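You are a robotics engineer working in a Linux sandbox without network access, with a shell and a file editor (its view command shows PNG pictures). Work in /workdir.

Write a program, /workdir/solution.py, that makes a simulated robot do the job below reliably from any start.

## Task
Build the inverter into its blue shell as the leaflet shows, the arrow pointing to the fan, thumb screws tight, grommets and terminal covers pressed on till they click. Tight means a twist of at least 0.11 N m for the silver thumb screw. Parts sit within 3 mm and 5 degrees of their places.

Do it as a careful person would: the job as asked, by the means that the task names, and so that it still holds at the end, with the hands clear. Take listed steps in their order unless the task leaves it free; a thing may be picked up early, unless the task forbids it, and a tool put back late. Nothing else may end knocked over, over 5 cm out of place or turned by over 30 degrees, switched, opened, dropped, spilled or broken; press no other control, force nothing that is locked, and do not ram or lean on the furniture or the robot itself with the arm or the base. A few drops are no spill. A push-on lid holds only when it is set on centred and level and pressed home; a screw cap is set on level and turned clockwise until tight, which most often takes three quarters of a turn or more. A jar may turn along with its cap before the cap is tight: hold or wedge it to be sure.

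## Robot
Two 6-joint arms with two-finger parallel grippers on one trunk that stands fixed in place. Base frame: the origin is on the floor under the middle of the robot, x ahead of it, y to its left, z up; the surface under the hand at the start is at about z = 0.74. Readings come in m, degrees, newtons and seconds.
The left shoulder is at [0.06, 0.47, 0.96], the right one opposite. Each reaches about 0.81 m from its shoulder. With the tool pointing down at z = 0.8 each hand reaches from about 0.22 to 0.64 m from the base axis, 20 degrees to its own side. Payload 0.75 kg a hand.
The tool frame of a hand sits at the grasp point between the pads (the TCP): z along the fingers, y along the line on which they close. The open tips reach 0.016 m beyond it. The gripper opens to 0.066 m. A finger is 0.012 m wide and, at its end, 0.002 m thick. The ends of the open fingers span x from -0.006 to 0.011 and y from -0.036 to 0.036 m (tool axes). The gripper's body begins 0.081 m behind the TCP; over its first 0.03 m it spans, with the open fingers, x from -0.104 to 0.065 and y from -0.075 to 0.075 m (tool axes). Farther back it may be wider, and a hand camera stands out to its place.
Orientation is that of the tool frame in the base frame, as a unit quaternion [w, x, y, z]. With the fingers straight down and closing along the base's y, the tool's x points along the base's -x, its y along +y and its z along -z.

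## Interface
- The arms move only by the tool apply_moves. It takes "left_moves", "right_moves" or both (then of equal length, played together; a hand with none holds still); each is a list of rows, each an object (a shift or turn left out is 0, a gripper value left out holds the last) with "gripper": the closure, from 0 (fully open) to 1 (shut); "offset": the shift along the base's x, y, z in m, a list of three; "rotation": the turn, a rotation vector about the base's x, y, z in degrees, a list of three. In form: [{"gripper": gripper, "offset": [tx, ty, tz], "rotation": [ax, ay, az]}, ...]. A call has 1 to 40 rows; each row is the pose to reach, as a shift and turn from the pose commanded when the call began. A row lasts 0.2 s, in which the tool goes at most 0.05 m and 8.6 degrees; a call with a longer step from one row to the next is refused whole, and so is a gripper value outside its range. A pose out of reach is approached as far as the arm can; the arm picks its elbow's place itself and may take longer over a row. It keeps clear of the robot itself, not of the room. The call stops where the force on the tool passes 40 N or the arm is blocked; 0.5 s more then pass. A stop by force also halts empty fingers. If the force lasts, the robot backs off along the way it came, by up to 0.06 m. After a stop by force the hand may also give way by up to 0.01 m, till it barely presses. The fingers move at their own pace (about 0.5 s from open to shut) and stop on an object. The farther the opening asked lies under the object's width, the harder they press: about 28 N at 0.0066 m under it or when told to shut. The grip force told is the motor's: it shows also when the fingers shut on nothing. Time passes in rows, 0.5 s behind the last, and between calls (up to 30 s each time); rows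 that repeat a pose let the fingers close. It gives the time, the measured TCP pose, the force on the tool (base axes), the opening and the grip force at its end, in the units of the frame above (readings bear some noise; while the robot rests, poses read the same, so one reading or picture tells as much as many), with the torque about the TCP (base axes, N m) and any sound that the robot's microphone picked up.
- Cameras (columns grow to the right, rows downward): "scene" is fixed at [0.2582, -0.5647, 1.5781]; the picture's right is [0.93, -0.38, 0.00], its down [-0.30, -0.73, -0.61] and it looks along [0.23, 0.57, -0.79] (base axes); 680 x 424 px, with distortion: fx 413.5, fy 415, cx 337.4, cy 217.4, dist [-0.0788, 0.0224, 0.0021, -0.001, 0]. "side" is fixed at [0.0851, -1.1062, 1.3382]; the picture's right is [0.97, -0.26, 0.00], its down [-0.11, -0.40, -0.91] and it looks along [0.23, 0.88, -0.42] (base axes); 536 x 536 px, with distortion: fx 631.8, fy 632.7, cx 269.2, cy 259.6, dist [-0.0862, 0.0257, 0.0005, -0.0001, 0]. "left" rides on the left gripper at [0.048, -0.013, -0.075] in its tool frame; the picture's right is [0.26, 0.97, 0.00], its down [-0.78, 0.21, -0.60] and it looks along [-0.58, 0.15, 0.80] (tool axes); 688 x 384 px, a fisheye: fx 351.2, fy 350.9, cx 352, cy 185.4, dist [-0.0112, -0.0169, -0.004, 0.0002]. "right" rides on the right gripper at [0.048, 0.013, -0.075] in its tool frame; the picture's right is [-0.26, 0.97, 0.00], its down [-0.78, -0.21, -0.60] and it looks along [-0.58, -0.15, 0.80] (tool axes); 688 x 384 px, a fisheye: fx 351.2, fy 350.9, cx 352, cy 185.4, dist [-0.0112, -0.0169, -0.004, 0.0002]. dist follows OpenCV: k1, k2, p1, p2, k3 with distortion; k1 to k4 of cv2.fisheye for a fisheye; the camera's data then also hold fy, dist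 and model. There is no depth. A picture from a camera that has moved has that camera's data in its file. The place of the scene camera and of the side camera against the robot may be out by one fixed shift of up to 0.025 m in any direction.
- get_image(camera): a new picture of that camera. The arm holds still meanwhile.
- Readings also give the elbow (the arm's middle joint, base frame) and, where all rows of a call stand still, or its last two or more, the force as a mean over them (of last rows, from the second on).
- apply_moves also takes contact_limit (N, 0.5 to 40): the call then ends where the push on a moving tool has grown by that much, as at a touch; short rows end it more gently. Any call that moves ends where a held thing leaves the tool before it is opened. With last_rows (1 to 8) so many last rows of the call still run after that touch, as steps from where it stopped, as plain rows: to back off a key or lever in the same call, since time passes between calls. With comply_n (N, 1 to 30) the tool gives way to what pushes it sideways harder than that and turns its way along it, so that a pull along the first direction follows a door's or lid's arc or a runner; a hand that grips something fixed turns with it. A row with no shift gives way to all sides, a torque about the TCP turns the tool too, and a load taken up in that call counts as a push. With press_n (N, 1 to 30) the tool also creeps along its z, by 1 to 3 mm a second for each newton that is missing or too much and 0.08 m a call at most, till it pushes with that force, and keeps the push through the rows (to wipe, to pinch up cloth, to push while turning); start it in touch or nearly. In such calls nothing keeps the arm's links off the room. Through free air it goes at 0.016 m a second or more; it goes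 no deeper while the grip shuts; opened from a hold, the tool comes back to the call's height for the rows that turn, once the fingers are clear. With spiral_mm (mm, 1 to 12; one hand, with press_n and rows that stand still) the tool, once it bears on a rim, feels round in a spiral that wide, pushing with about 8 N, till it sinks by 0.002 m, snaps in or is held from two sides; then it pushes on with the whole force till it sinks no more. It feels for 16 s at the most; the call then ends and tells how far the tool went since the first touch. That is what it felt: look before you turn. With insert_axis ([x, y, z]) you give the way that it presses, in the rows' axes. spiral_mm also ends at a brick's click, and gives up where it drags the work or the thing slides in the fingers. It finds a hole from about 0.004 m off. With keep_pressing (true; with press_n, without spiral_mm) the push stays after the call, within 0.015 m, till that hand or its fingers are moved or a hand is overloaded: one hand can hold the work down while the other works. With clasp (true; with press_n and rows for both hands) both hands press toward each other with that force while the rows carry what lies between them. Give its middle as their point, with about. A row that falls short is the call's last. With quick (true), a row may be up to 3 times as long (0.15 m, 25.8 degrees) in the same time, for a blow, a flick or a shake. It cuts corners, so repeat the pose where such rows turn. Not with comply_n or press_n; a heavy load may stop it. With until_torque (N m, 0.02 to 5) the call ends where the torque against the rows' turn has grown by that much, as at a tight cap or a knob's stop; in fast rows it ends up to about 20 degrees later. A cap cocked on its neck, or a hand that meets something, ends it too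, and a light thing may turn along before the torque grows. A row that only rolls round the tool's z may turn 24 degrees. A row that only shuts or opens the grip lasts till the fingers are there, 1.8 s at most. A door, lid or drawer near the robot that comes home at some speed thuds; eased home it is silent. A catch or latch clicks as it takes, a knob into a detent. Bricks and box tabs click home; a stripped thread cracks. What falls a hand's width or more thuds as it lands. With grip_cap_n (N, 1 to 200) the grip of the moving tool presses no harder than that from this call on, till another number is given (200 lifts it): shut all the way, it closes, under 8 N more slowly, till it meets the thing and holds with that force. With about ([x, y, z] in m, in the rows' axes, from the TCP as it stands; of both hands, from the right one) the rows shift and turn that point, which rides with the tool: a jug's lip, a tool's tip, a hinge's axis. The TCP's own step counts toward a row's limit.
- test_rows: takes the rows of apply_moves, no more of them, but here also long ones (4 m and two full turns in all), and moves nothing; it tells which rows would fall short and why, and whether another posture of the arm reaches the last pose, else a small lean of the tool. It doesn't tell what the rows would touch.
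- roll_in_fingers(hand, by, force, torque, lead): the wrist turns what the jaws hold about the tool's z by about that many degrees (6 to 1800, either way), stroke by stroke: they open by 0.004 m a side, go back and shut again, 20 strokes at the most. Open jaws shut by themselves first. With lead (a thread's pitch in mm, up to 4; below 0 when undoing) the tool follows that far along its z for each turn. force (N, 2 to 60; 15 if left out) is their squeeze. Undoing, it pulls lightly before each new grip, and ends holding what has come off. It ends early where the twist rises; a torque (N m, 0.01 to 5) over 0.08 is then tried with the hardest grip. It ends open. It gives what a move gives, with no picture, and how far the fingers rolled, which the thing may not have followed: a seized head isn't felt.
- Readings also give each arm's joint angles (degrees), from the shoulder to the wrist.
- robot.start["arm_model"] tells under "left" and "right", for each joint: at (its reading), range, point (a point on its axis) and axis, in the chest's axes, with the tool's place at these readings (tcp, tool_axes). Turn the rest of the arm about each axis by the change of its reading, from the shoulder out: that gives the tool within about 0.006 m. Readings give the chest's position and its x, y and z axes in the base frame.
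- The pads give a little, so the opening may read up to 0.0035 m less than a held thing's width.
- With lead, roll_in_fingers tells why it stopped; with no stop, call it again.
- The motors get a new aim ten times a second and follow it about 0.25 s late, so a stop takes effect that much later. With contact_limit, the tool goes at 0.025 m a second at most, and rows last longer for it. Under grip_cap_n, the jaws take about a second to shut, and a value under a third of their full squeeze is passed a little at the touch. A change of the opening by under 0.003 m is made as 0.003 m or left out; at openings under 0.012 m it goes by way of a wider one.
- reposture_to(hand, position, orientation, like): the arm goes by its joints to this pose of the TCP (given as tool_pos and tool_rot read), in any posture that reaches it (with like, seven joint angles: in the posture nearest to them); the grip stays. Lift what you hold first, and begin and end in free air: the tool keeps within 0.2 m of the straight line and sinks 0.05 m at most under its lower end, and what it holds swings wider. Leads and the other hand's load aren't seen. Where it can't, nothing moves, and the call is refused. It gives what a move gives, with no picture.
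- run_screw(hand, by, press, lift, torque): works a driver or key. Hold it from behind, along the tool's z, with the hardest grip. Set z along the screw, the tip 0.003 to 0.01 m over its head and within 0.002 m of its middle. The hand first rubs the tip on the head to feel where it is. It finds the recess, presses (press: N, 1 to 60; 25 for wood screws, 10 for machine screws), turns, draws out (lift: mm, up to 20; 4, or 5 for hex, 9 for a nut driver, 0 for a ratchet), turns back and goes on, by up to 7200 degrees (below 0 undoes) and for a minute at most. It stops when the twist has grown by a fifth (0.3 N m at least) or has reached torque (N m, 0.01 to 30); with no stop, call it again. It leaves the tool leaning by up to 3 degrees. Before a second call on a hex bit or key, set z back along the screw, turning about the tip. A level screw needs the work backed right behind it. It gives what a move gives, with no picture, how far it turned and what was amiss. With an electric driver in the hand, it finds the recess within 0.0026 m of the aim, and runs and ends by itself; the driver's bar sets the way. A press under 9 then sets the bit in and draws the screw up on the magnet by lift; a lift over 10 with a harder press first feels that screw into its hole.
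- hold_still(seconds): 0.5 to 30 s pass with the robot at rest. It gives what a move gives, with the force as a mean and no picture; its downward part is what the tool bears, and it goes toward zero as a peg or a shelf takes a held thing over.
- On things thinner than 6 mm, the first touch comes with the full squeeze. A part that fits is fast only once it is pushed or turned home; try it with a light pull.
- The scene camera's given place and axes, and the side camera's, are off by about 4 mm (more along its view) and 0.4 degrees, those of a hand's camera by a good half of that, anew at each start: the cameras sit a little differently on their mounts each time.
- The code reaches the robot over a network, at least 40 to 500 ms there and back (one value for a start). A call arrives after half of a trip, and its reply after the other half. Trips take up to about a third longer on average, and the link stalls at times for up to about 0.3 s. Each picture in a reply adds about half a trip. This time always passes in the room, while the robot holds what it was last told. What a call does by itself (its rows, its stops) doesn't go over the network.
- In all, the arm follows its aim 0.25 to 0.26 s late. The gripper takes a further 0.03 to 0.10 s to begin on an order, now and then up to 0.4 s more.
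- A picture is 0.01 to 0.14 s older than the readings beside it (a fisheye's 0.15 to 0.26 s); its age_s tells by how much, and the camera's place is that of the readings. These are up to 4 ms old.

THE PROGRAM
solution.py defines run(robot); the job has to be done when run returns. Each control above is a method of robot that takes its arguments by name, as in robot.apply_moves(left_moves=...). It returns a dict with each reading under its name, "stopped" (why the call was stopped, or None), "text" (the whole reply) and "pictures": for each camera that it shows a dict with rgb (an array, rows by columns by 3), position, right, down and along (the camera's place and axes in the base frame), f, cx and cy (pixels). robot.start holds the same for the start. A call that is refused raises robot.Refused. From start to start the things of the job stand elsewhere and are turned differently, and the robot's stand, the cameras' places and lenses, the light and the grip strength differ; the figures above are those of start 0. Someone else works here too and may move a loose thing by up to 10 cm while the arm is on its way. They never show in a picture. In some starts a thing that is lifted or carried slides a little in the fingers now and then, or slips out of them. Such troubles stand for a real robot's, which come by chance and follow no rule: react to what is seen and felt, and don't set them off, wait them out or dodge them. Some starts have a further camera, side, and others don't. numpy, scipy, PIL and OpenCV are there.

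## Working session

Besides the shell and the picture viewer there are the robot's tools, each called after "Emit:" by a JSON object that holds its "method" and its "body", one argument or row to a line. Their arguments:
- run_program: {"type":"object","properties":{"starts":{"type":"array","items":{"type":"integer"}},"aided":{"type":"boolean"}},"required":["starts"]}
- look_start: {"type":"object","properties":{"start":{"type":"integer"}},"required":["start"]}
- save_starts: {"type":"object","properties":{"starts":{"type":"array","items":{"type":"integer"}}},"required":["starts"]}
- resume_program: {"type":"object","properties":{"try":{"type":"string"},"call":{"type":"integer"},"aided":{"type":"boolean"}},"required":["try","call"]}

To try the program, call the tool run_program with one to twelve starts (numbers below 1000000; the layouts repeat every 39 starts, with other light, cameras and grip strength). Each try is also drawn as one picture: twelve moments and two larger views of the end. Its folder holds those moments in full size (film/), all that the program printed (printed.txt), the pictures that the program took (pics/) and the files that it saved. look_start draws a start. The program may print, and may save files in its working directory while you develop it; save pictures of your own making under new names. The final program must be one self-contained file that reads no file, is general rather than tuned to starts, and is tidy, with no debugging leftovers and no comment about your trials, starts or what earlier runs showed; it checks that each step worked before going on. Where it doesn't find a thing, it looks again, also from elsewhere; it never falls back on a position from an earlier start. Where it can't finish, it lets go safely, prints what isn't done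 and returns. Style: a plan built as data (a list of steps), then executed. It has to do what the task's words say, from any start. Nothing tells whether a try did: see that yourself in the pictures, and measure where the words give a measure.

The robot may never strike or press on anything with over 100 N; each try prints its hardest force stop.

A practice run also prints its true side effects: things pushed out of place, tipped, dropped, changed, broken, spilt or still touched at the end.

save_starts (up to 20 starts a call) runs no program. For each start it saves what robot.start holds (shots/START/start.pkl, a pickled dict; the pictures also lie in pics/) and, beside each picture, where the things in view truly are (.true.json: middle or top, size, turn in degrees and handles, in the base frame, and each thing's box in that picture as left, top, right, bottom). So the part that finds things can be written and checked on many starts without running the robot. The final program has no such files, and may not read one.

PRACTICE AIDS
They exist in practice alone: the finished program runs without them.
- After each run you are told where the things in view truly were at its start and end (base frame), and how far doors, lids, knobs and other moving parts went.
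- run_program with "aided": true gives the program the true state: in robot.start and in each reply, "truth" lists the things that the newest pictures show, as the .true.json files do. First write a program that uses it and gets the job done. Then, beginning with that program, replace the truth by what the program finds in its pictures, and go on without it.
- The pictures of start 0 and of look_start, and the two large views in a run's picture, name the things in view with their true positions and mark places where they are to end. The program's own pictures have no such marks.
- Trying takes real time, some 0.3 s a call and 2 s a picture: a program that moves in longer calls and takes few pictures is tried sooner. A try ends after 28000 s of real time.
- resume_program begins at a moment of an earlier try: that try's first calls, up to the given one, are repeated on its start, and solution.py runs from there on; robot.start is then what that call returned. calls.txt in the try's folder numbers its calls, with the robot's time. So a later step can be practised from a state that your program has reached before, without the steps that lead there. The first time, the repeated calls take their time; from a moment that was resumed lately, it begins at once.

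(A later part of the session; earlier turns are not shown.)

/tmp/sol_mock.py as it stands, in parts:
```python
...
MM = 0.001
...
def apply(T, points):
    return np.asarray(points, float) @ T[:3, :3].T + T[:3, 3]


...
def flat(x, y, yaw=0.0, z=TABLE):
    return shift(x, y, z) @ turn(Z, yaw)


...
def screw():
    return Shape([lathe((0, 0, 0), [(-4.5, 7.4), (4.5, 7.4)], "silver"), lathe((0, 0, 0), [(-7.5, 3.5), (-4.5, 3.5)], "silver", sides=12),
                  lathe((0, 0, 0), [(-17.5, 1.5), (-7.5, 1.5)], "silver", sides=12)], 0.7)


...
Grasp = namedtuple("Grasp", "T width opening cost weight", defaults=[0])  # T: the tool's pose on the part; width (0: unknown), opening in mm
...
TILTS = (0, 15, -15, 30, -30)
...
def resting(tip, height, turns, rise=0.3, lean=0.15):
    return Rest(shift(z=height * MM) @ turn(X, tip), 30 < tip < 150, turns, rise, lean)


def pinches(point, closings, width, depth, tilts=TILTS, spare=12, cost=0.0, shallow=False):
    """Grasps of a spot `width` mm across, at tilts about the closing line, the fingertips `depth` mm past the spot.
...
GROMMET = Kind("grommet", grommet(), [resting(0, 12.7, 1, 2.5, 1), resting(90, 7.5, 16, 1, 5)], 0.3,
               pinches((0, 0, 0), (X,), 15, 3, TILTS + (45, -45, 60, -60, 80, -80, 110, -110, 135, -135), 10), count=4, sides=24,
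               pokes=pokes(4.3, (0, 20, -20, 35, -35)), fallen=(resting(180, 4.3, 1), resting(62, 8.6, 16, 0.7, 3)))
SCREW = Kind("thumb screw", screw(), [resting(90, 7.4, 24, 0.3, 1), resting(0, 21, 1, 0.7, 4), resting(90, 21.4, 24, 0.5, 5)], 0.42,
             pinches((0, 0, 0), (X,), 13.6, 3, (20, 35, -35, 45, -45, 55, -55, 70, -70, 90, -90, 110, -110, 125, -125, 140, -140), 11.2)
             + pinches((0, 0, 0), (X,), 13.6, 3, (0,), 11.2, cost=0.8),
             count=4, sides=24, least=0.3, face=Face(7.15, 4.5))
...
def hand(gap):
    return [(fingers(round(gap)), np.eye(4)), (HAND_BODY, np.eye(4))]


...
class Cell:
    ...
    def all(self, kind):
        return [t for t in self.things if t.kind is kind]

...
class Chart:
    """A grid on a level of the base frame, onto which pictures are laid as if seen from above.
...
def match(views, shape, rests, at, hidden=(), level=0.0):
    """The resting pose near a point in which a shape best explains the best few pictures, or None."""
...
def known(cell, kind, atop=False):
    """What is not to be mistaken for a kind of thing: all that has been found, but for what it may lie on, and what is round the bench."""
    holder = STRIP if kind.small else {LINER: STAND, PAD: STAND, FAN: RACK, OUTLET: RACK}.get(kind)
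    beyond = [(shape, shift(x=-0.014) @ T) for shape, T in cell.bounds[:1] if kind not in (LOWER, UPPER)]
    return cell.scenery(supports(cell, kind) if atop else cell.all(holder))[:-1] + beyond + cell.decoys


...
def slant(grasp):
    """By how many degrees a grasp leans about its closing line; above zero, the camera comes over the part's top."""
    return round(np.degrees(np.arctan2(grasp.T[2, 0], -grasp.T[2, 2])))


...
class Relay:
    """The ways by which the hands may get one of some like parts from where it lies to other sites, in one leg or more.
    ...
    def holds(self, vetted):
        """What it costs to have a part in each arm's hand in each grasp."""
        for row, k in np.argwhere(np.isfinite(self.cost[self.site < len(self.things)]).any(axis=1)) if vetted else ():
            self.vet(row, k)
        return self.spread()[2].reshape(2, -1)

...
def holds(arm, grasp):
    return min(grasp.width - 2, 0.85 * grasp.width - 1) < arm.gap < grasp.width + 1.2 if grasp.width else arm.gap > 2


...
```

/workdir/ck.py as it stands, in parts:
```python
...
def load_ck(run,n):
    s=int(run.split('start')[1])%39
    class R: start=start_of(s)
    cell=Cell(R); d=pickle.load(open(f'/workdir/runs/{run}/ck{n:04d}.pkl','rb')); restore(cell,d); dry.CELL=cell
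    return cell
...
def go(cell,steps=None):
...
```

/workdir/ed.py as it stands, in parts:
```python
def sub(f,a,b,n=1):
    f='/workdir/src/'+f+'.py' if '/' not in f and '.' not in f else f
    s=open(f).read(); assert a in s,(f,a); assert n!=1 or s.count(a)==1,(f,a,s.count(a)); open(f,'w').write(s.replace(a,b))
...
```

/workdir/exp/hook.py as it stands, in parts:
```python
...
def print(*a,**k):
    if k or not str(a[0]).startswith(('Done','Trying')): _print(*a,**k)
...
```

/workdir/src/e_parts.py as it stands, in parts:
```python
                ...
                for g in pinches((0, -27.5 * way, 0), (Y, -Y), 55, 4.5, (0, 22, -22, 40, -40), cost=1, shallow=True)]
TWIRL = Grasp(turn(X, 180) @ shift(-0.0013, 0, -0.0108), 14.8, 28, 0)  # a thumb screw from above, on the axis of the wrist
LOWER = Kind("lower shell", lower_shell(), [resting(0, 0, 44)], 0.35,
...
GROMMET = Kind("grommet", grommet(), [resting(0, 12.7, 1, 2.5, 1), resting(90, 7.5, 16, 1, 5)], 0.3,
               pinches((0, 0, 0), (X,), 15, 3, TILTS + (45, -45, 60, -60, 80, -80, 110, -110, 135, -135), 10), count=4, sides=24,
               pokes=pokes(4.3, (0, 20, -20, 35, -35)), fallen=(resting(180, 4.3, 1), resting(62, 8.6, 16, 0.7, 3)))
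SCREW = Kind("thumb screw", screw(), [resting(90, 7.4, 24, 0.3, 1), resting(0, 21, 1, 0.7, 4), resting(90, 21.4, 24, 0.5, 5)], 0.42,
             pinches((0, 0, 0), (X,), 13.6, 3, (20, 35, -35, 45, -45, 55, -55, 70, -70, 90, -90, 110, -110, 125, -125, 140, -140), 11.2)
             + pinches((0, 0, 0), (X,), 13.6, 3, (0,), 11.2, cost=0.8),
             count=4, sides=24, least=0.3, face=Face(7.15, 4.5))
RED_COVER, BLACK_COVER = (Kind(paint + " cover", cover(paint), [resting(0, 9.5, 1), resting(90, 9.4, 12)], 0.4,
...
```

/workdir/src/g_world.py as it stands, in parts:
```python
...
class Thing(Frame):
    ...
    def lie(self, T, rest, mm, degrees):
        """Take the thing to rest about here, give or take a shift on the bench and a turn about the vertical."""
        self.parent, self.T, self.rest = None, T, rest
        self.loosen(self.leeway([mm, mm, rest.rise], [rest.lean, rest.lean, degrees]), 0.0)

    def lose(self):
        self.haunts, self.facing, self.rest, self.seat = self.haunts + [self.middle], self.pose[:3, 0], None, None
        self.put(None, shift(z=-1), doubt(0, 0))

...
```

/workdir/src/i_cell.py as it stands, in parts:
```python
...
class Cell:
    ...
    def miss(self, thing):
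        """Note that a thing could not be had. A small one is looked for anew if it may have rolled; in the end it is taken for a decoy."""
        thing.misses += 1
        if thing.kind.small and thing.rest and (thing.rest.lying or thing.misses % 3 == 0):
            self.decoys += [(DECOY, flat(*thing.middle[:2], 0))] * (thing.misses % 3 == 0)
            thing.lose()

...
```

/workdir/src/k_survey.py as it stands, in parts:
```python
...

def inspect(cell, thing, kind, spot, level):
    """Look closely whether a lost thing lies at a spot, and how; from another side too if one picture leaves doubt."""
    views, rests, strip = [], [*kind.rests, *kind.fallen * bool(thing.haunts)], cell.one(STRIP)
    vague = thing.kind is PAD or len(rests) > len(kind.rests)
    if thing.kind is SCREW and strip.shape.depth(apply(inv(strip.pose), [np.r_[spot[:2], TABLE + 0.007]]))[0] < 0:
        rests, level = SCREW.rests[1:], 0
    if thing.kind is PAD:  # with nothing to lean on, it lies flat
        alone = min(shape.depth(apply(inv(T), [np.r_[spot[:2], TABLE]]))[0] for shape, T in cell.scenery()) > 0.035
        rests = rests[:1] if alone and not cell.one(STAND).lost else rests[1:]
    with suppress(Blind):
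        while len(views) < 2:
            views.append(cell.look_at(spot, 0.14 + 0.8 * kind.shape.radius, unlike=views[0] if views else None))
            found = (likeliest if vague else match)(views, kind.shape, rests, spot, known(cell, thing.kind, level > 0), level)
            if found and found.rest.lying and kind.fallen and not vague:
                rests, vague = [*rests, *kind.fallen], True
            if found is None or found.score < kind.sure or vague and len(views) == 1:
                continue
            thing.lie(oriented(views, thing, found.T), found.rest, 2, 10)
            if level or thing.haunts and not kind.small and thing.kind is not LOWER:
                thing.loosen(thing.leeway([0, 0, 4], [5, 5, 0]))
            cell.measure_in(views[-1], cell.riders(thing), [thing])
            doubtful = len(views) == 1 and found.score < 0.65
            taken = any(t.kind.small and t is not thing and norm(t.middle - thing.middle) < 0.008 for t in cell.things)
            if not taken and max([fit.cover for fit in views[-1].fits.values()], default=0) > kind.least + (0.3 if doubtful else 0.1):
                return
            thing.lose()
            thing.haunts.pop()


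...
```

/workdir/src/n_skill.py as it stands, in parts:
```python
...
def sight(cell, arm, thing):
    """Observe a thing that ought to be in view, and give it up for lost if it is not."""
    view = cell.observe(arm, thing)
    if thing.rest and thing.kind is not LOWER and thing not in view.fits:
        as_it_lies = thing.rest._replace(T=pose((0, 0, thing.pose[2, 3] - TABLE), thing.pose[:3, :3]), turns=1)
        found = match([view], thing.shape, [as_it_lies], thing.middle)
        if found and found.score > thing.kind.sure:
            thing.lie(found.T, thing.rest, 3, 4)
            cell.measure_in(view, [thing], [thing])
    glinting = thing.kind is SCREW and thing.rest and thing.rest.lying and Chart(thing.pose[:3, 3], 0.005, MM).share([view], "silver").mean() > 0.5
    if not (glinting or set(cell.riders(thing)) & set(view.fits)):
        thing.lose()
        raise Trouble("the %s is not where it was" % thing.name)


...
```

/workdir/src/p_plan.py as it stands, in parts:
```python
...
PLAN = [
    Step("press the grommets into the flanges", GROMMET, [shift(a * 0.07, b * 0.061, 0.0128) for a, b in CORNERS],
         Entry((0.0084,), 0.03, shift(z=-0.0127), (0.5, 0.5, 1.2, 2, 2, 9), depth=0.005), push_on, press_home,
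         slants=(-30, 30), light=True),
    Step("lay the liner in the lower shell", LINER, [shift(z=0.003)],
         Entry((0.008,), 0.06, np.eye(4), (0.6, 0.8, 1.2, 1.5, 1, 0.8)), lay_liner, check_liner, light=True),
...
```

```bash
cd /workdir && cat > t14.py <<'EOF'
from ck import *
cell=load_ck('059_start285',2221)
for kind,rests in ((SCREW,[resting(180,4.5,1),SCREW.rests[0]]),(GROMMET,[*GROMMET.rests,*GROMMET.fallen])):
  t=[t for t in cell.all(kind) if t.seat is None][0] if kind is SCREW else cell.all(kind)[0]
  for rest in rests:
    print(kind.name,rest.T[2,2:].round(4),{slant(g):round((apply(rest.T@g.T,np.vstack([s.hull for s,_ in hand(g.opening)]))[:,2].min())/MM,1) for g in kind.grasps})
    for xy in ((0.35,0.3),(0.45,-0.3),(0.55,0.25)):
        t.seat=None; t.lie(flat(*xy,0)@rest.T,rest,1,1)
        r=Relay(cell,[t],[]); c=r.holds(vetted=True)
        print('   ',xy,{slant(g):float(np.round(c[:,k].min(),1)) for k,g in enumerate(kind.grasps) if np.isfinite(c[:,k].min())})
  t.lose()
EOF
python t14.py; grep -n "def lie" -A16 src/g_world.py
```

```text
thumb screw [-1.  0.] {20: np.float64(-253.0), 35: np.float64(-232.1), -35: np.float64(-236.7), 45: np.float64(-209.0), -45: np.float64(-214.7), 55: np.float64(-179.5), -55: np.float64(-186.1), 70: np.float64(-125.1), -70: np.float64(-156.7), 90: np.float64(-61.5), -90: np.float64(-109.5), 110: np.float64(-30.8), -110: np.float64(-68.1), 125: np.float64(-4.8), -125: np.float64(-31.0), 140: np.float64(-1.0), -140: np.float64(-0.9), 0: np.float64(-253.5)}
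    (0.35, 0.3) {}
    (0.45, -0.3) {}
    (0.55, 0.25) {}
thumb screw [0.   0.01] {20: np.float64(-153.8), 35: np.float64(-183.2), -35: np.float64(-28.1), 45: np.float64(-211.8), -45: np.float64(-1.8), 55: np.float64(-233.8), -55: np.float64(2.1), 70: np.float64(-252.8), -70: np.float64(2.9), 90: np.float64(-250.6), -90: np.float64(4.4), 110: np.float64(-250.1), -110: np.float64(2.9), 125: np.float64(-229.2), -125: np.float64(2.1), 140: np.float64(-192.1), -140: np.float64(1.6), 0: np.float64(-106.6)}
    (0.35, 0.3) {55: 1.0, -55: 0.4, 70: 0.4, -70: 0.1, 90: 0.0, -90: 0.0, 110: 0.2, -110: 0.2, 125: 0.6, -125: 0.6}
    (0.45, -0.3) {45: 1.9, 55: 1.4, -55: 1.4, 70: 0.8, -70: 0.8, 90: 0.3, -90: 0.3, 110: 1.3, -110: 0.8, -125: 2.1}
    (0.55, 0.25) {70: 0.5, -70: 0.7, 90: 0.2, -90: 0.2, 110: 0.3, -110: 0.3, 125: 0.7, -125: 0.7, -140: 1.3}
grommet [1.   0.01] {0: np.float64(9.7), 15: np.float64(8.5), -15: np.float64(8.5), 30: np.float64(7.7), -30: np.float64(7.6), 45: np.float64(3.5), -45: np.float64(7.0), 60: np.float64(-35.5), -60: np.float64(-5.5), 80: np.float64(-82.0), -80: np.float64(-38.8), 110: np.float64(-148.5), -110: np.float64(-116.9), 135: np.float64(-206.5), -135: np.float64(-200.8)}
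    (0.35, 0.3) {0: 0.0, 15: 0.1, -15: 0.1, 30: 0.3, -30: 0.3, 45: 0.6, -45: 1.1}
    (0.45, -0.3) {0: 0.0, 15: 0.1, -15: 0.1, 30: 0.3, -30: 0.3, 45: 0.6, -45: 0.7}
    (0.55, 0.25) {0: 0.0, 15: 0.1, -15: 0.1, 30: 0.3, -30: 0.3, 45: 0.7, -45: 0.6}
grommet [0.   0.01] {0: np.float64(-106.5), 15: np.float64(-143.5), -15: np.float64(-76.5), 30: np.float64(-170.2), -30: np.float64(-40.7), 45: np.float64(-211.7), -45: np.float64(-1.7), 60: np.float64(-241.9), -60: np.float64(2.5), 80: np.float64(-255.6), -80: np.float64(3.7), 110: np.float64(-250.0), -110: np.float64(3.0), 135: np.float64(-206.0), -135: np.float64(1.8)}
    (0.35, 0.3) {60: 0.8, -60: 0.3, 80: 0.0, -80: 0.0, 110: 0.2, -110: 0.2}
    (0.45, -0.3) {45: 1.9, 60: 1.1, -60: 1.1, 80: 0.5, -80: 0.5, 110: 1.2, -110: 0.8}
    (0.55, 0.25) {80: 0.2, -80: 0.2, 110: 0.3, -110: 0.3, -135: 1.0}
grommet [-1.  0.] {0: np.float64(-253.7), 15: np.float64(-256.3), -15: np.float64(-258.4), 30: np.float64(-241.1), -30: np.float64(-245.1), 45: np.float64(-209.2), -45: np.float64(-214.9), 60: np.float64(-162.8), -60: np.float64(-173.4), 80: np.float64(-83.8), -80: np.float64(-135.4), 110: np.float64(-31.0), -110: np.float64(-68.3), 135: np.float64(-1.4), -135: np.float64(-4.9)}
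    (0.35, 0.3) {}
    (0.45, -0.3) {}
    (0.55, 0.25) {}
grommet [0.47 0.01] {0: np.float64(-44.6), 15: np.float64(-79.8), -15: np.float64(-5.9), 30: np.float64(-110.8), -30: np.float64(3.5), 45: np.float64(-146.6), -45: np.float64(4.3), 60: np.float64(-172.2), -60: np.float64(5.4), 80: np.float64(-226.7), -80: np.float64(4.2), 110: np.float64(-254.1), -110: np.float64(2.9), 135: np.float64(-251.0), -135: np.float64(-31.7)}
    (0.35, 0.3) {30: 0.9, -30: 0.3, 45: 0.2, -45: 0.1, 60: 0.0, -60: 0.0, 80: 0.1, -80: 0.1}
    (0.45, -0.3) {15: 1.7, 30: 0.7, -30: 0.7, 45: 0.3, -45: 0.3, 60: 0.0, -60: 0.0, 80: 0.4, -80: 0.3}
    (0.55, 0.25) {45: 0.3, -45: 0.4, 60: 0.1, -60: 0.1, 80: 0.3, -80: 0.3, -110: 1.0}
120:    def lie(self, T, rest, mm, degrees):
121-        """Take the thing to rest about here, give or take a shift on the bench and a turn about the vertical."""
122-        self.parent, self.T, self.rest = None, T, rest
123-        self.loosen(self.leeway([mm, mm, rest.rise], [rest.lean, rest.lean, degrees]), 0.0)
124-
125-    def lose(self):
126-        self.haunts, self.facing, self.rest, self.seat = self.haunts + [self.middle], self.pose[:3, 0], None, None
127-        self.put(None, shift(z=-1), doubt(0, 0))
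128-
129-    def respin(self, S):
130-        """Turn the thing's frame by a turn under which it looks the same."""
131-        P, A = self.belief.P, adjoint(inv(S))
132-        P[self.slot] = A @ P[self.slot]
133-        P[:, self.slot] = P[:, self.slot] @ A.T
134-        self.T = self.T @ S
135-
136-
```

```bash
cd /workdir && cp -r src old/src_059 && cat > e1.py <<'EOF'
from ed import sub
sub('e_parts','''               pinches((0, 0, 0), (X,), 15, 3, TILTS + (45, -45, 60, -60, 80, -80, 110, -110, 135, -135), 10), count=4, sides=24,
''','''               pinches((0, 0, 0), (X,), 15, 3, TILTS + (45, -45, 60, -60, 80, -80, 110, -110, 135, -135), 10)
               + pinches((0, 0, 0), (X,), 15, 1.5, HEADSTAND_TILTS, 10, cost=1), count=4, sides=24,
''')
sub('e_parts','''             + pinches((0, 0, 0), (X,), 13.6, 3, (0,), 11.2, cost=0.8),
''','''             + pinches((0, 0, 0), (X,), 13.6, 3, (0,), 11.2, cost=0.8) + pinches((0, 0, 0), (X,), 13.6, 1.7, HEADSTAND_TILTS, 11.2, cost=1),
''')
sub('e_parts','''TWIRL = Grasp(''','''HEADSTAND, HEADSTAND_TILTS = resting(180, 4.5, 1), (133, 140, -140)  # a thumb screw on its head, and how such a part can be laid on its side
TWIRL = Grasp(''')
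sub('k_survey','''def inspect(cell, thing, kind, spot, level):''','''def screw_match(views, shape, rests, spot, hidden, level):
    """The match for a thumb screw. One on its head shows as much silver as one on its side, but none where a stem would lie."""
    found, upended = (match(views, shape, these, spot, hidden, level) for these in (rests, [HEADSTAND]))
    return upended if found and found.rest is SCREW.rests[0] and upended.score > found.score + 0.04 else found


def inspect(cell, thing, kind, spot, level):''')
sub('k_survey','''            found = (likeliest if vague else match)(views, kind.shape, rests, spot, known(cell, thing.kind, level > 0), level)
''','''            matcher = likeliest if vague else screw_match if thing.kind is SCREW else match
            found = matcher(views, kind.shape, rests, spot, known(cell, thing.kind, level > 0), level)
''')
sub('k_survey','''or vague and len(views) == 1:''','''or (vague or found.rest is HEADSTAND) and len(views) == 1:''')
sub('i_cell','''(thing.rest.lying or thing.misses % 3 == 0)''','''(thing.rest.T[2, 2] < 0.8 or thing.misses % 3 == 0)''')
sub('n_skill','''    glinting = thing.kind is SCREW and thing.rest and thing.rest.lying and Chart(''','''    upset = thing.rest and thing.rest.T[2, 2] < 0.8
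    glinting = thing.kind is SCREW and upset and Chart(''')
EOF
cat ed.py; python e1.py && cat > t14.py <<'EOF'
from ck import *
cell=load_ck('059_start285',2221)
t=[t for t in cell.all(SCREW) if t.seat is None][0]
for xy in ((0.35,0.3),(0.45,-0.3),(0.55,0.25),(0.6,0.0),(0.28,-0.35),(0.62,-0.4)):
    cell=load_ck('059_start285',2221); t=[t for t in cell.all(SCREW) if t.seat is None][0]
    t.lie(flat(*xy,0)@HEADSTAND.T,HEADSTAND,1,1)
    r=Relay(cell,[t],[]); c=r.holds(vetted=True)
    print('   ',xy,{slant(g):float(np.round(c[:,k].min(),1)) for k,g in enumerate(SCREW.grasps) if np.isfinite(c[:,k].min())})
    go(cell,[PLAN[7]])
for xy in ((0.35,0.3),(0.45,-0.3),(0.55,0.25),(0.6,0.0)):
    cell=load_ck('059_start285',221); t=[t for t in cell.all(GROMMET) if t.seat is None][0]
    t.lie(flat(*xy,0)@GROMMET.fallen[0].T,GROMMET.fallen[0],1,1)
    r=Relay(cell,[t],[]); c=r.holds(vetted=True)
    print('   ',xy,{slant(g):float(np.round(c[:,k].min(),1)) for k,g in enumerate(GROMMET.grasps) if np.isfinite(c[:,k].min())})
    go(cell,[PLAN[0]])
EOF
python t14.py
```

```text
def sub(f,a,b,n=1):
    f='/workdir/src/'+f+'.py' if '/' not in f and '.' not in f else f
    s=open(f).read(); assert a in s,(f,a); assert n!=1 or s.count(a)==1,(f,a,s.count(a)); open(f,'w').write(s.replace(a,b))
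def cut(f,a,b,new):
    f='/workdir/src/'+f+'.py' if '/' not in f and '.' not in f else f
    s=open(f).read(); i=s.index(a); j=s.index(b,i+1) if b else len(s); open(f,'w').write(s[:i]+new+s[j:])
    (0.35, 0.3) {133: 1.7, 140: 1.3, -140: 1.0}Traceback (most recent call last):
  File "/workdir/t14.py", line 9, in <module>
    go(cell,[PLAN[7]])
    ~~^^^^^^^^^^^^^^^^
  File "/workdir/ck.py", line 17, in go
    step=steps[0]; stand_case(cell,st,steps)
                   ~~~~~~~~~~^^^^^^^^^^^^^^^
  File "/workdir/src/n_skill.py", line 442, in stand_case
    move = stances.move(steps, stuck)
  File "/workdir/src/m_stance.py", line 148, in move
    slides = Slides(self.poses, neighbours, self.grasping(handles), hindrance)
                                            ~~~~~~~~~~~~~^^^^^^^^^
  File "/workdir/src/m_stance.py", line 109, in grasping
    return self.table(id(grasps), lambda poses: reach_costs(self.cell, grasps, poses).reshape(len(poses), -1))
           ~~~~~~~~~~^^^^^^^^^^^^^^^^^^^^^^^^^^^^^^^^^^^^^^^^^^^^^^^^^^^^^^^^^^^^^^^^^^^^^^^^^^^^^^^^^^^^^^^^^
  File "/workdir/src/m_stance.py", line 105, in table
    self.tables[key] = costs(self.grid)
                       ~~~~~^^^^^^^^^^^
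  File "/workdir/src/m_stance.py", line 109, in <lambda>
    return self.table(id(grasps), lambda poses: reach_costs(self.cell, grasps, poses).reshape(len(poses), -1))
                                                ~~~~~~~~~~~^^^^^^^^^^^^^^^^^^^^^^^^^^
  File "/workdir/src/l_ways.py", line 72, in reach_costs
    if len(poses) > 1 and len(poses) * len(grasps) > 30000:
                                       ~~~^^^^^^^^
TypeError: object of type 'NoneType' has no len()
```

```bash
cd /workdir && cat src/m_stance.py; cat dry.py
```

```text
# ---------------------------------------------------------------- choosing where the case stands

Move = namedtuple("Move", "cost sweep leg")  # sweep: the poses that the case passes through on this leg
UPPER_SEAT = shift(z=0.03)
FIN_GRASPS = [g._replace(T=UPPER_SEAT @ g.T) for x in (0, -45, 45)
              for g in pinches((x, 0, 42), (Y, -Y), 41.6, 8, (0, 22, -22, 42, -42), 14, abs(x) / 150)]
WALL_GRASPS = [g for x, y in ((-27, -44.5), (36, 44.5), (42, 44.5))
               for g in pinches((x, y, 29.6), (Y, -Y), 3, 12, (0, 22, -22, 42, -42), cost=abs(x) / 150)]
END_GRASPS = [g for x in (0, -62, 62) for y in (-44.5, 44.5) for g in pinches((x, y, 29.6), (Y, -Y), 3, 12, (0, 25, -25, 45, -45), cost=abs(x) / 100)]
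NEVER = 50.0  # the cost of what cannot be done


def levelled(T):
    return flat(T[0, 3], T[1, 3], heading(T[:3, 0]))


def free_seats(cell, step):
    return [seat for seat in step.seats if not any(t.seat is seat for t in cell.things)]


def loose(cell, kind):
    return [t for t in cell.all(kind) if t.seat is None]


def built_before(kind):
    """The shapes and poses that make up the case when the turn of a kind of part comes."""
    steps = itertools.takewhile(lambda step: step.kind is not kind, PLAN)
    return [(LOWER.shape, np.eye(4))] + [(step.kind.shape, seat) for step in steps for seat in step.seats]


def finishing(cell, step, poses):
    """What it costs to make a step's part fast in each of many poses."""
    if step.finish is None:
        return np.zeros(len(poses))
    return np.min([reach_costs(cell, [step.finish], poses @ spin) for spin in spins(np.eye(4), 3)], axis=(0, 2, 3))


def tightness(clearance):
    return np.where(clearance < 0.008, np.inf, np.maximum(0, 1 - clearance / 0.025))


def strides(A, B):
    """How much of a move it is from each of many poses on the bench to another."""
    turned = np.arccos(np.clip((A[..., :2, 0] * B[..., :2, 0]).sum(axis=-1), -1, 1))
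    return np.hypot(np.linalg.norm((A - B)[..., :2, 3], axis=-1) / 0.2, turned)


class Slides:
    """The ways of dragging the case, as a graph with a node for each stance and for each grasp that is within reach there."""

    def __init__(self, poses, neighbours, cost, hindrance):
        self.count = count = len(poses)
        usable = (cost < 3.5) & np.isfinite(hindrance)[:, None]
        stance, column = np.nonzero(usable)
        self.stance, self.column = np.r_[np.arange(count), stance], np.r_[np.full(count, -1), column]
        node = count - 1 + np.cumsum(usable).reshape(usable.shape)
        (a, b), source = neighbours, len(self.stance)
        pair, k = np.nonzero(usable[a] & usable[b])
        toll = strides(poses[a], poses[b])[pair] * (1 + 0.6 * cost[a[pair], k] + 0.3 * hindrance[a[pair]])
        edges = [(node[a[pair], k], node[b[pair], k], toll), (stance, node[usable], cost[usable] / 2),
                 (node[usable], stance, 2 + cost[usable] / 2), (np.full(count, source), np.arange(count), np.ones(count))]
        start, end, weight = map(np.concatenate, zip(*edges))
        self.graph = coo_matrix((weight + 1e-6, (start, end)), (source + 1,) * 2).tocsr()

    def costs(self, prices):
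        """The least cost from each stance, given a price for ending at each."""
        self.graph.data[-self.count:] = prices + 1e-6
        far, self.next = dijkstra(self.graph, indices=len(self.stance), return_predecessors=True, limit=prices.min() + 2 * NEVER)
        return far[:self.count]

    def first_leg(self):
        """The arm and grasp, and the stances, of the first leg from the last stance under the latest prices."""
        nodes = [self.next[self.count - 1]]
        while nodes[-1] >= self.count:
            nodes.append(self.next[nodes[-1]])
        return self.column[nodes[0]], self.stance[nodes[:-1]]


class Stances:
    """The poses in which the case has room on the bench, and what the steps of the job cost in each.

    `barred` lists steps with poses of the case in which there turned out to be no way to do them.
    """

    def __init__(self, cell):
        self.cell, self.tables, self.barred = cell, {}, []
        grid = np.arange(0.3, 0.66, 0.01), np.arange(-0.36, 0.37, 0.02), np.arange(0, 360, 15)
        poses = level_poses(*grid)
        clearance = Floor([(t.shape, t.pose) for t in cell.things if not t.kind.grasps and not t.lost] + cell.bounds).clearance(LOWER.shape, poses)
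        free = np.isfinite(tightness(clearance))
        self.grid, self.tight = poses[free], tightness(clearance[free])
        index = np.where(free, np.cumsum(free) - 1, -1).reshape([len(g) for g in grid])
        index = np.pad(index, ((1, 1), (1, 1), (0, 0)), constant_values=-1)
        ways = [way for way in itertools.product((-1, 0, 1), repeat=3) if 0 < np.abs(way).sum() < 3]
        pairs = np.hstack([(index.ravel(), np.roll(index, way, (0, 1, 2)).ravel()) for way in ways])
        self.neighbours = pairs[:, (pairs >= 0).all(axis=0)]
        self.handles = {kind: [g._replace(cost=g.cost + c) for g in grasps if (c := crowding(g, np.eye(4), built_before(kind))) < 2]
                        for kind, grasps in ((BOARD, END_GRASPS), (UPPER, WALL_GRASPS), (BLACK_COVER, FIN_GRASPS))}

    def table(self, key, costs):
        """Costs at all stances and, in a last row, where the case stands now."""
        if key not in self.tables:
            self.tables[key] = costs(self.grid)
        return np.vstack([self.tables[key], costs(self.poses[-1:])])

    def grasping(self, grasps):
        return self.table(id(grasps), lambda poses: reach_costs(self.cell, grasps, poses).reshape(len(poses), -1))

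    def filling(self, step, seat):
        """What filling a seat costs at each stance, for each arm and grasp."""
        def costs(poses):
            cost = np.full((len(poses), 2, len(step.kind.grasps)), np.inf)
            for at, k, snug in step.fitting[id(seat)]:
                stops = [at] + [at @ shift(z=step.entry.heights[0] + step.entry.hover)] * step.entry.level
                reach = np.max([reach_costs(self.cell, [step.kind.grasps[k]], poses @ stop)[..., 0] for stop in stops], axis=0)
                cost[..., k] = np.minimum(cost[..., k], snug + reach)
            return cost + finishing(self.cell, step, poses @ seat)[:, None, None]

        if not step.entry.level:
            return self.table(id(seat), costs)
        holding = self.grasping(FIN_GRASPS).reshape(len(self.poses), 2, -1).min(axis=2)[:, ::-1]
        return self.table(id(seat), costs) + (holding / 2 + thrusting(self.cell, self.poses @ seat))[..., None]

    def move(self, steps, stuck):
        """The move of the case that best serves the steps to come, or None if it had better stay.

        The steps are gone through backwards, to find what the rest of the job costs from each stance, later moves included.
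        """
        cell, case, here = self.cell, self.cell.one(LOWER), len(self.grid)
        self.poses = np.vstack([self.grid, levelled(case.pose)[None]])
        near = np.flatnonzero(strides(self.grid, self.poses[here]) < 0.25)
        neighbours = np.hstack([self.neighbours, (near, np.full(len(near), here))])
        later, hindrance, handles, radius = 0, np.r_[self.tight, 0], None, np.r_[np.full(here, 0.3), 0.12]
        for step in steps[::-1]:
            parts, seats = loose(cell, step.kind), free_seats(cell, step)
            barred = sum((NEVER * (strides(self.poses, T) < radius) for failed, T in self.barred if failed is step), 0 * radius)
            for part in parts:
                if part in stuck:
                    hindrance[:-1] += np.where(under(part.middle[None], self.grid, 0.015)[:, 0], np.inf, 0)
                    barred += NEVER * in_the_way(cell, part.middle[None], self.poses)[:, 0]
                elif part.kind.small:
                    hindrance[:-1] += 1.5 * in_the_way(cell, part.middle[None], self.grid)[:, 0]
                elif part.parent is None:
                    hindrance[:-1] += tightness(Floor([(part.shape, part.pose)]).clearance(LOWER.shape, self.grid))
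            handles = self.handles.get(step.kind, handles)
            slides = Slides(self.poses, neighbours, self.grasping(handles), hindrance)
            lifts = self.grasping(LOWER.grasps).reshape(here + 1, 2, -1).min(axis=2) + (0 if step.light else np.inf)
            held = Relay(cell, parts, resting_sites(cell, parts)).holds(vetted=step is steps[0])
            costs = [np.minimum((self.filling(step, seat) + held).min(axis=(1, 2)), NEVER) for seat in seats]
            onward = {(): later}
            for left in (c for n in range(len(seats)) for c in itertools.combinations(range(len(seats)), n + 1)):
                value = np.min([costs[k] + onward[tuple(j for j in left if j != k)] for k in left], axis=0) + barred * (len(left) == 1)
                prices = value + hindrance
                landed = (prices[:, None] + lifts).min(axis=0)
                lifted = 2 + (lifts + np.minimum(landed, landed[::-1] + 2 + lifts.sum(axis=1).min())).min(axis=1)
                dragged = slides.costs(np.minimum(prices, lifted)) + 1.5 * step.light + step.unsteady * (len(left) == len(step.seats))
                later = onward[left] = np.minimum(value, np.minimum(lifted, dragged))
        if lifted[here] < min(value[here] - 0.3, dragged[here]):
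            move, dragged = self.lift(prices[:-1]), slides.costs(prices) + 1.5
            if move and move.cost < min(value[here], dragged[here] + 2):
                return move
        if dragged[here] > value[here] - 0.3:
            return None
        column, path = slides.first_leg()
        arm, k = divmod(column, len(handles))
        site = Site(self.poses[path[-1]], 0, cell.bench, None, LOWER.rests[0])
        return Move(dragged[here], self.poses[path], Leg(case, cell.arms[arm], handles[k], self.poses[here], site, site.T))

    def lift(self, prices):
        """The best way to carry the case to a stance."""
        cell, case = self.cell, self.cell.one(LOWER)
        best = np.argsort(prices + self.grasping(LOWER.grasps)[:-1].min(axis=1))[:400]
        sites = resting_sites(cell, [case])
        goals = [Site(T, np.inf, cell.bench, FLAT_ENTRY, LOWER.rests[0]) for T in self.grid[best]]
        cost, legs = Relay(cell, [case], sites + goals).way(np.r_[np.full(len(sites), np.inf), prices[best] + 1.2])
        return Move(cost, np.array([leg.place for leg in legs]), legs[0]) if legs else None
from lay import *
import copy
rng=np.random.default_rng(0); Cell.miss=lambda self,t: None
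def make(s):
    class R: start=start_of(s)
    cell=Cell(R); L,(dx,dy)=layout(s)
    for k,T in L:
        t=cell.add(k); rest=k.rests[0]
        if k is SCREW: T=T@turn(Z,90) if abs(T[2,0])>.5 else T
        if k is GROMMET and s==17 and T[2,3]<.752: T=flat(T[0,3],T[1,3],30)@k.rests[1].T; rest=k.rests[1]
        t.lie(T,rest,1,1)
    cell.bounds=[(Shape([box(*sd,(-1,0),'any') for sd in (((0,(.235+dx)*1e3),(-900,900)),((0,1000),(-900,(dy-.49)*1e3)),((0,1000),((dy+.53)*1e3,900)))],20.),shift(z=TABLE)),(leaflet(),flat(.70+dx,dy,0))]
    while min(Floor(cell.bounds[1:]).clearance(t.shape,t.pose[None])[0] for t in cell.things)<.02: cell.bounds[1]=(cell.bounds[1][0],shift(x=.01)@cell.bounds[1][1])
    f=Floor(cell.scenery()+cell.bounds); r=np.random.default_rng(s)
    P=np.array([flat(.42+dx+.08*a,-.1+dy+.08*b)@RED_COVER.rests[0].T for a,b in r.normal(size=(200,2))]); T=P[np.flatnonzero(f.clearance(RED_COVER.shape,P)>.015)[0]]
    cell.add(RED_COVER).lie(T,RED_COVER.rests[0],1,1)
    return cell
LOG=[]; PICS=[]
def snap(cell,txt): PICS.append(draw([(t.shape,t.pose) for t in cell.things]+cell.bounds[1:],txt,280))
def eff(leg,T): return float(reach_costs(CELL,[leg.grasp],T[None])[0,CELL.arms.index(leg.arm),0])
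def shift_part(cell,leg):
    LOG.append(f"[{leg.thing.name.split()[-1][:3]}{leg.arm.side[0].upper()}{'' if leg.grasp.width else '*'}>{'strip' if leg.site.host is not cell.bench else '%.2f,%.2f'%tuple(leg.place[:2,3])}{'/%.0f'%heading(leg.place[:3,0]) if leg.thing.kind is LOWER else ''} {eff(leg,leg.pick):.1f},{eff(leg,leg.place):.1f}]")
    leg.thing.lie(leg.place,leg.site.rest,1,1)
    if leg.thing.kind is LOWER: snap(cell,'lift')
def slide(cell,move):
    leg=move.leg
    LOG.append(f"<drag{leg.arm.side[0].upper()} {leg.place[0,3]:.2f},{leg.place[1,3]:.2f}/{heading(leg.place[:3,0]):.0f} {eff(leg,leg.pick):.1f},{eff(leg,leg.place):.1f}>"); leg.thing.lie(leg.place,leg.site.rest,1,1); snap(cell,'drag')
def pick(cell,leg):
    if leg.opener: retilt(cell,leg)
def retilt(cell,leg):
    real=dev.pick; got=[]
    def stop(c,l): got.append(l); raise StopIteration
    dev.pick=stop
    try: RT(cell,leg)
    except StopIteration: LOG.append(f'(rt{slant(leg.opener)} {eff(got[0],leg.pick):.1f},{eff(got[0],got[0].place):.1f},{eff(leg,got[0].place):.1f})'); leg=leg
    finally: dev.pick=real
import dev; RT=dev.retilt; dev.retilt=retilt; dev.shift_part,dev.slide,dev.pick=shift_part,slide,pick
def dry(s):
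    global CELL
    t0=time.time(); CELL=cell=make(s); LOG.clear(); PICS.clear(); snap(cell,str(s)); st=Stances(cell); steps=list(PLAN); worst=0
    try:
        while steps:
            step=steps[0]
            stand_case(cell,st,steps)
            try: leg=fetch(cell,step)
            except NoWay:
                LOG.append('NOWAY'); st.barred.append((step,cell.one(LOWER).pose))
                if len(st.barred)>4: raise
                continue
            T=leg.site.host.pose@leg.place
            a,b=eff(leg._replace(grasp=leg.opener or leg.grasp),leg.pick),eff(leg,T); worst=max(worst,a,b)
            LOG.append(f"{step.kind.name[:3] if not step.kind is SCREW else 'scr'}{leg.arm.side[0].upper()}{slant(leg.grasp) or ''}"+(f":{a:.1f},{b:.1f}" if max(a,b)>1 else ''))
            th=leg.thing; th.put(leg.site.host,leg.place,doubt(1,1)); th.rest=None
            th.seat=leg.site.seat
            if not free_seats(cell,step): steps.pop(0)
    except Trouble as e:
        LOG.append('TROUBLE '+str(e)); snap(cell,str(e)); cv2.imwrite(f'v/fail{s}.png',PICS[-1])
        parts=loose(cell,step.kind); case=cell.one(LOWER); r=Relay(cell,parts,[Site(case.pose@q,np.inf,case,step.entry,None) for q in free_seats(cell,step)],step.slants)
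        c0=np.minimum.reduceat(r.cost.min(axis=2),r.first); [r.vet(a,b) for a,b in np.argwhere(np.isfinite(r.cost).any(axis=1))]; c1=np.minimum.reduceat(r.cost.min(axis=2),r.first)
        LOG.append('\n   '+' | '.join(f'{x.T[0,3]:.3f},{x.T[1,3]:.3f} ax{heading(x.T[:3,2]):.0f} {a.round(1)}{b.round(1)}' for x,a,b in zip(r.sites,c0,c1))+f' held {Relay(cell,parts,resting_sites(cell,parts)).holds(True).min(axis=1)}')
    import resource; print(s,resource.getrusage(0).ru_maxrss//1024,f'N={len(st.poses)} {time.time()-t0:.0f}s worst={worst:.1f}',' '.join(LOG),flush=True)
    snap(cell,'end'); P=PICS[:11]+PICS[11:][-1:]; P+=[P[0]*0]*(-len(P)%4); cv2.imwrite(f'v/dry{s}.png',np.vstack([np.hstack(P[i:i+4]) for i in range(0,len(P),4)]))
if __name__=='__main__':
    for s in sys.argv[1:]: dry(int(s))
```

```bash
cd /workdir && sed -i 's/go(cell,\[PLAN\[7\]\])/go(cell,PLAN[7:])/; s/go(cell,\[PLAN\[0\]\])/go(cell,list(PLAN))/' t14.py && time python t14.py 2>&1 | cut -c1-420
```

```text
    (0.35, 0.3) {133: 1.7, 140: 1.3, -140: 1.0}
Traceback (most recent call last):
  File "/workdir/t14.py", line 9, in <module>
    go(cell,PLAN[7:])
    ~~^^^^^^^^^^^^^^^
  File "/workdir/ck.py", line 17, in go
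    step=steps[0]; stand_case(cell,st,steps)
                   ~~~~~~~~~~^^^^^^^^^^^^^^^
  File "/workdir/src/n_skill.py", line 442, in stand_case
    move = stances.move(steps, stuck)
  File "/workdir/src/m_stance.py", line 150, in move
    held = Relay(cell, parts, resting_sites(cell, parts)).holds(vetted=step is steps[0])
                              ~~~~~~~~~~~~~^^^^^^^^^^^^^
  File "/workdir/src/l_ways.py", line 141, in resting_sites
    kind, sites = things[0].kind, []
                  ~~~~~~^^^
IndexError: list index out of range
real	0m3.031s
user	0m2.789s
sys	0m0.131s
```

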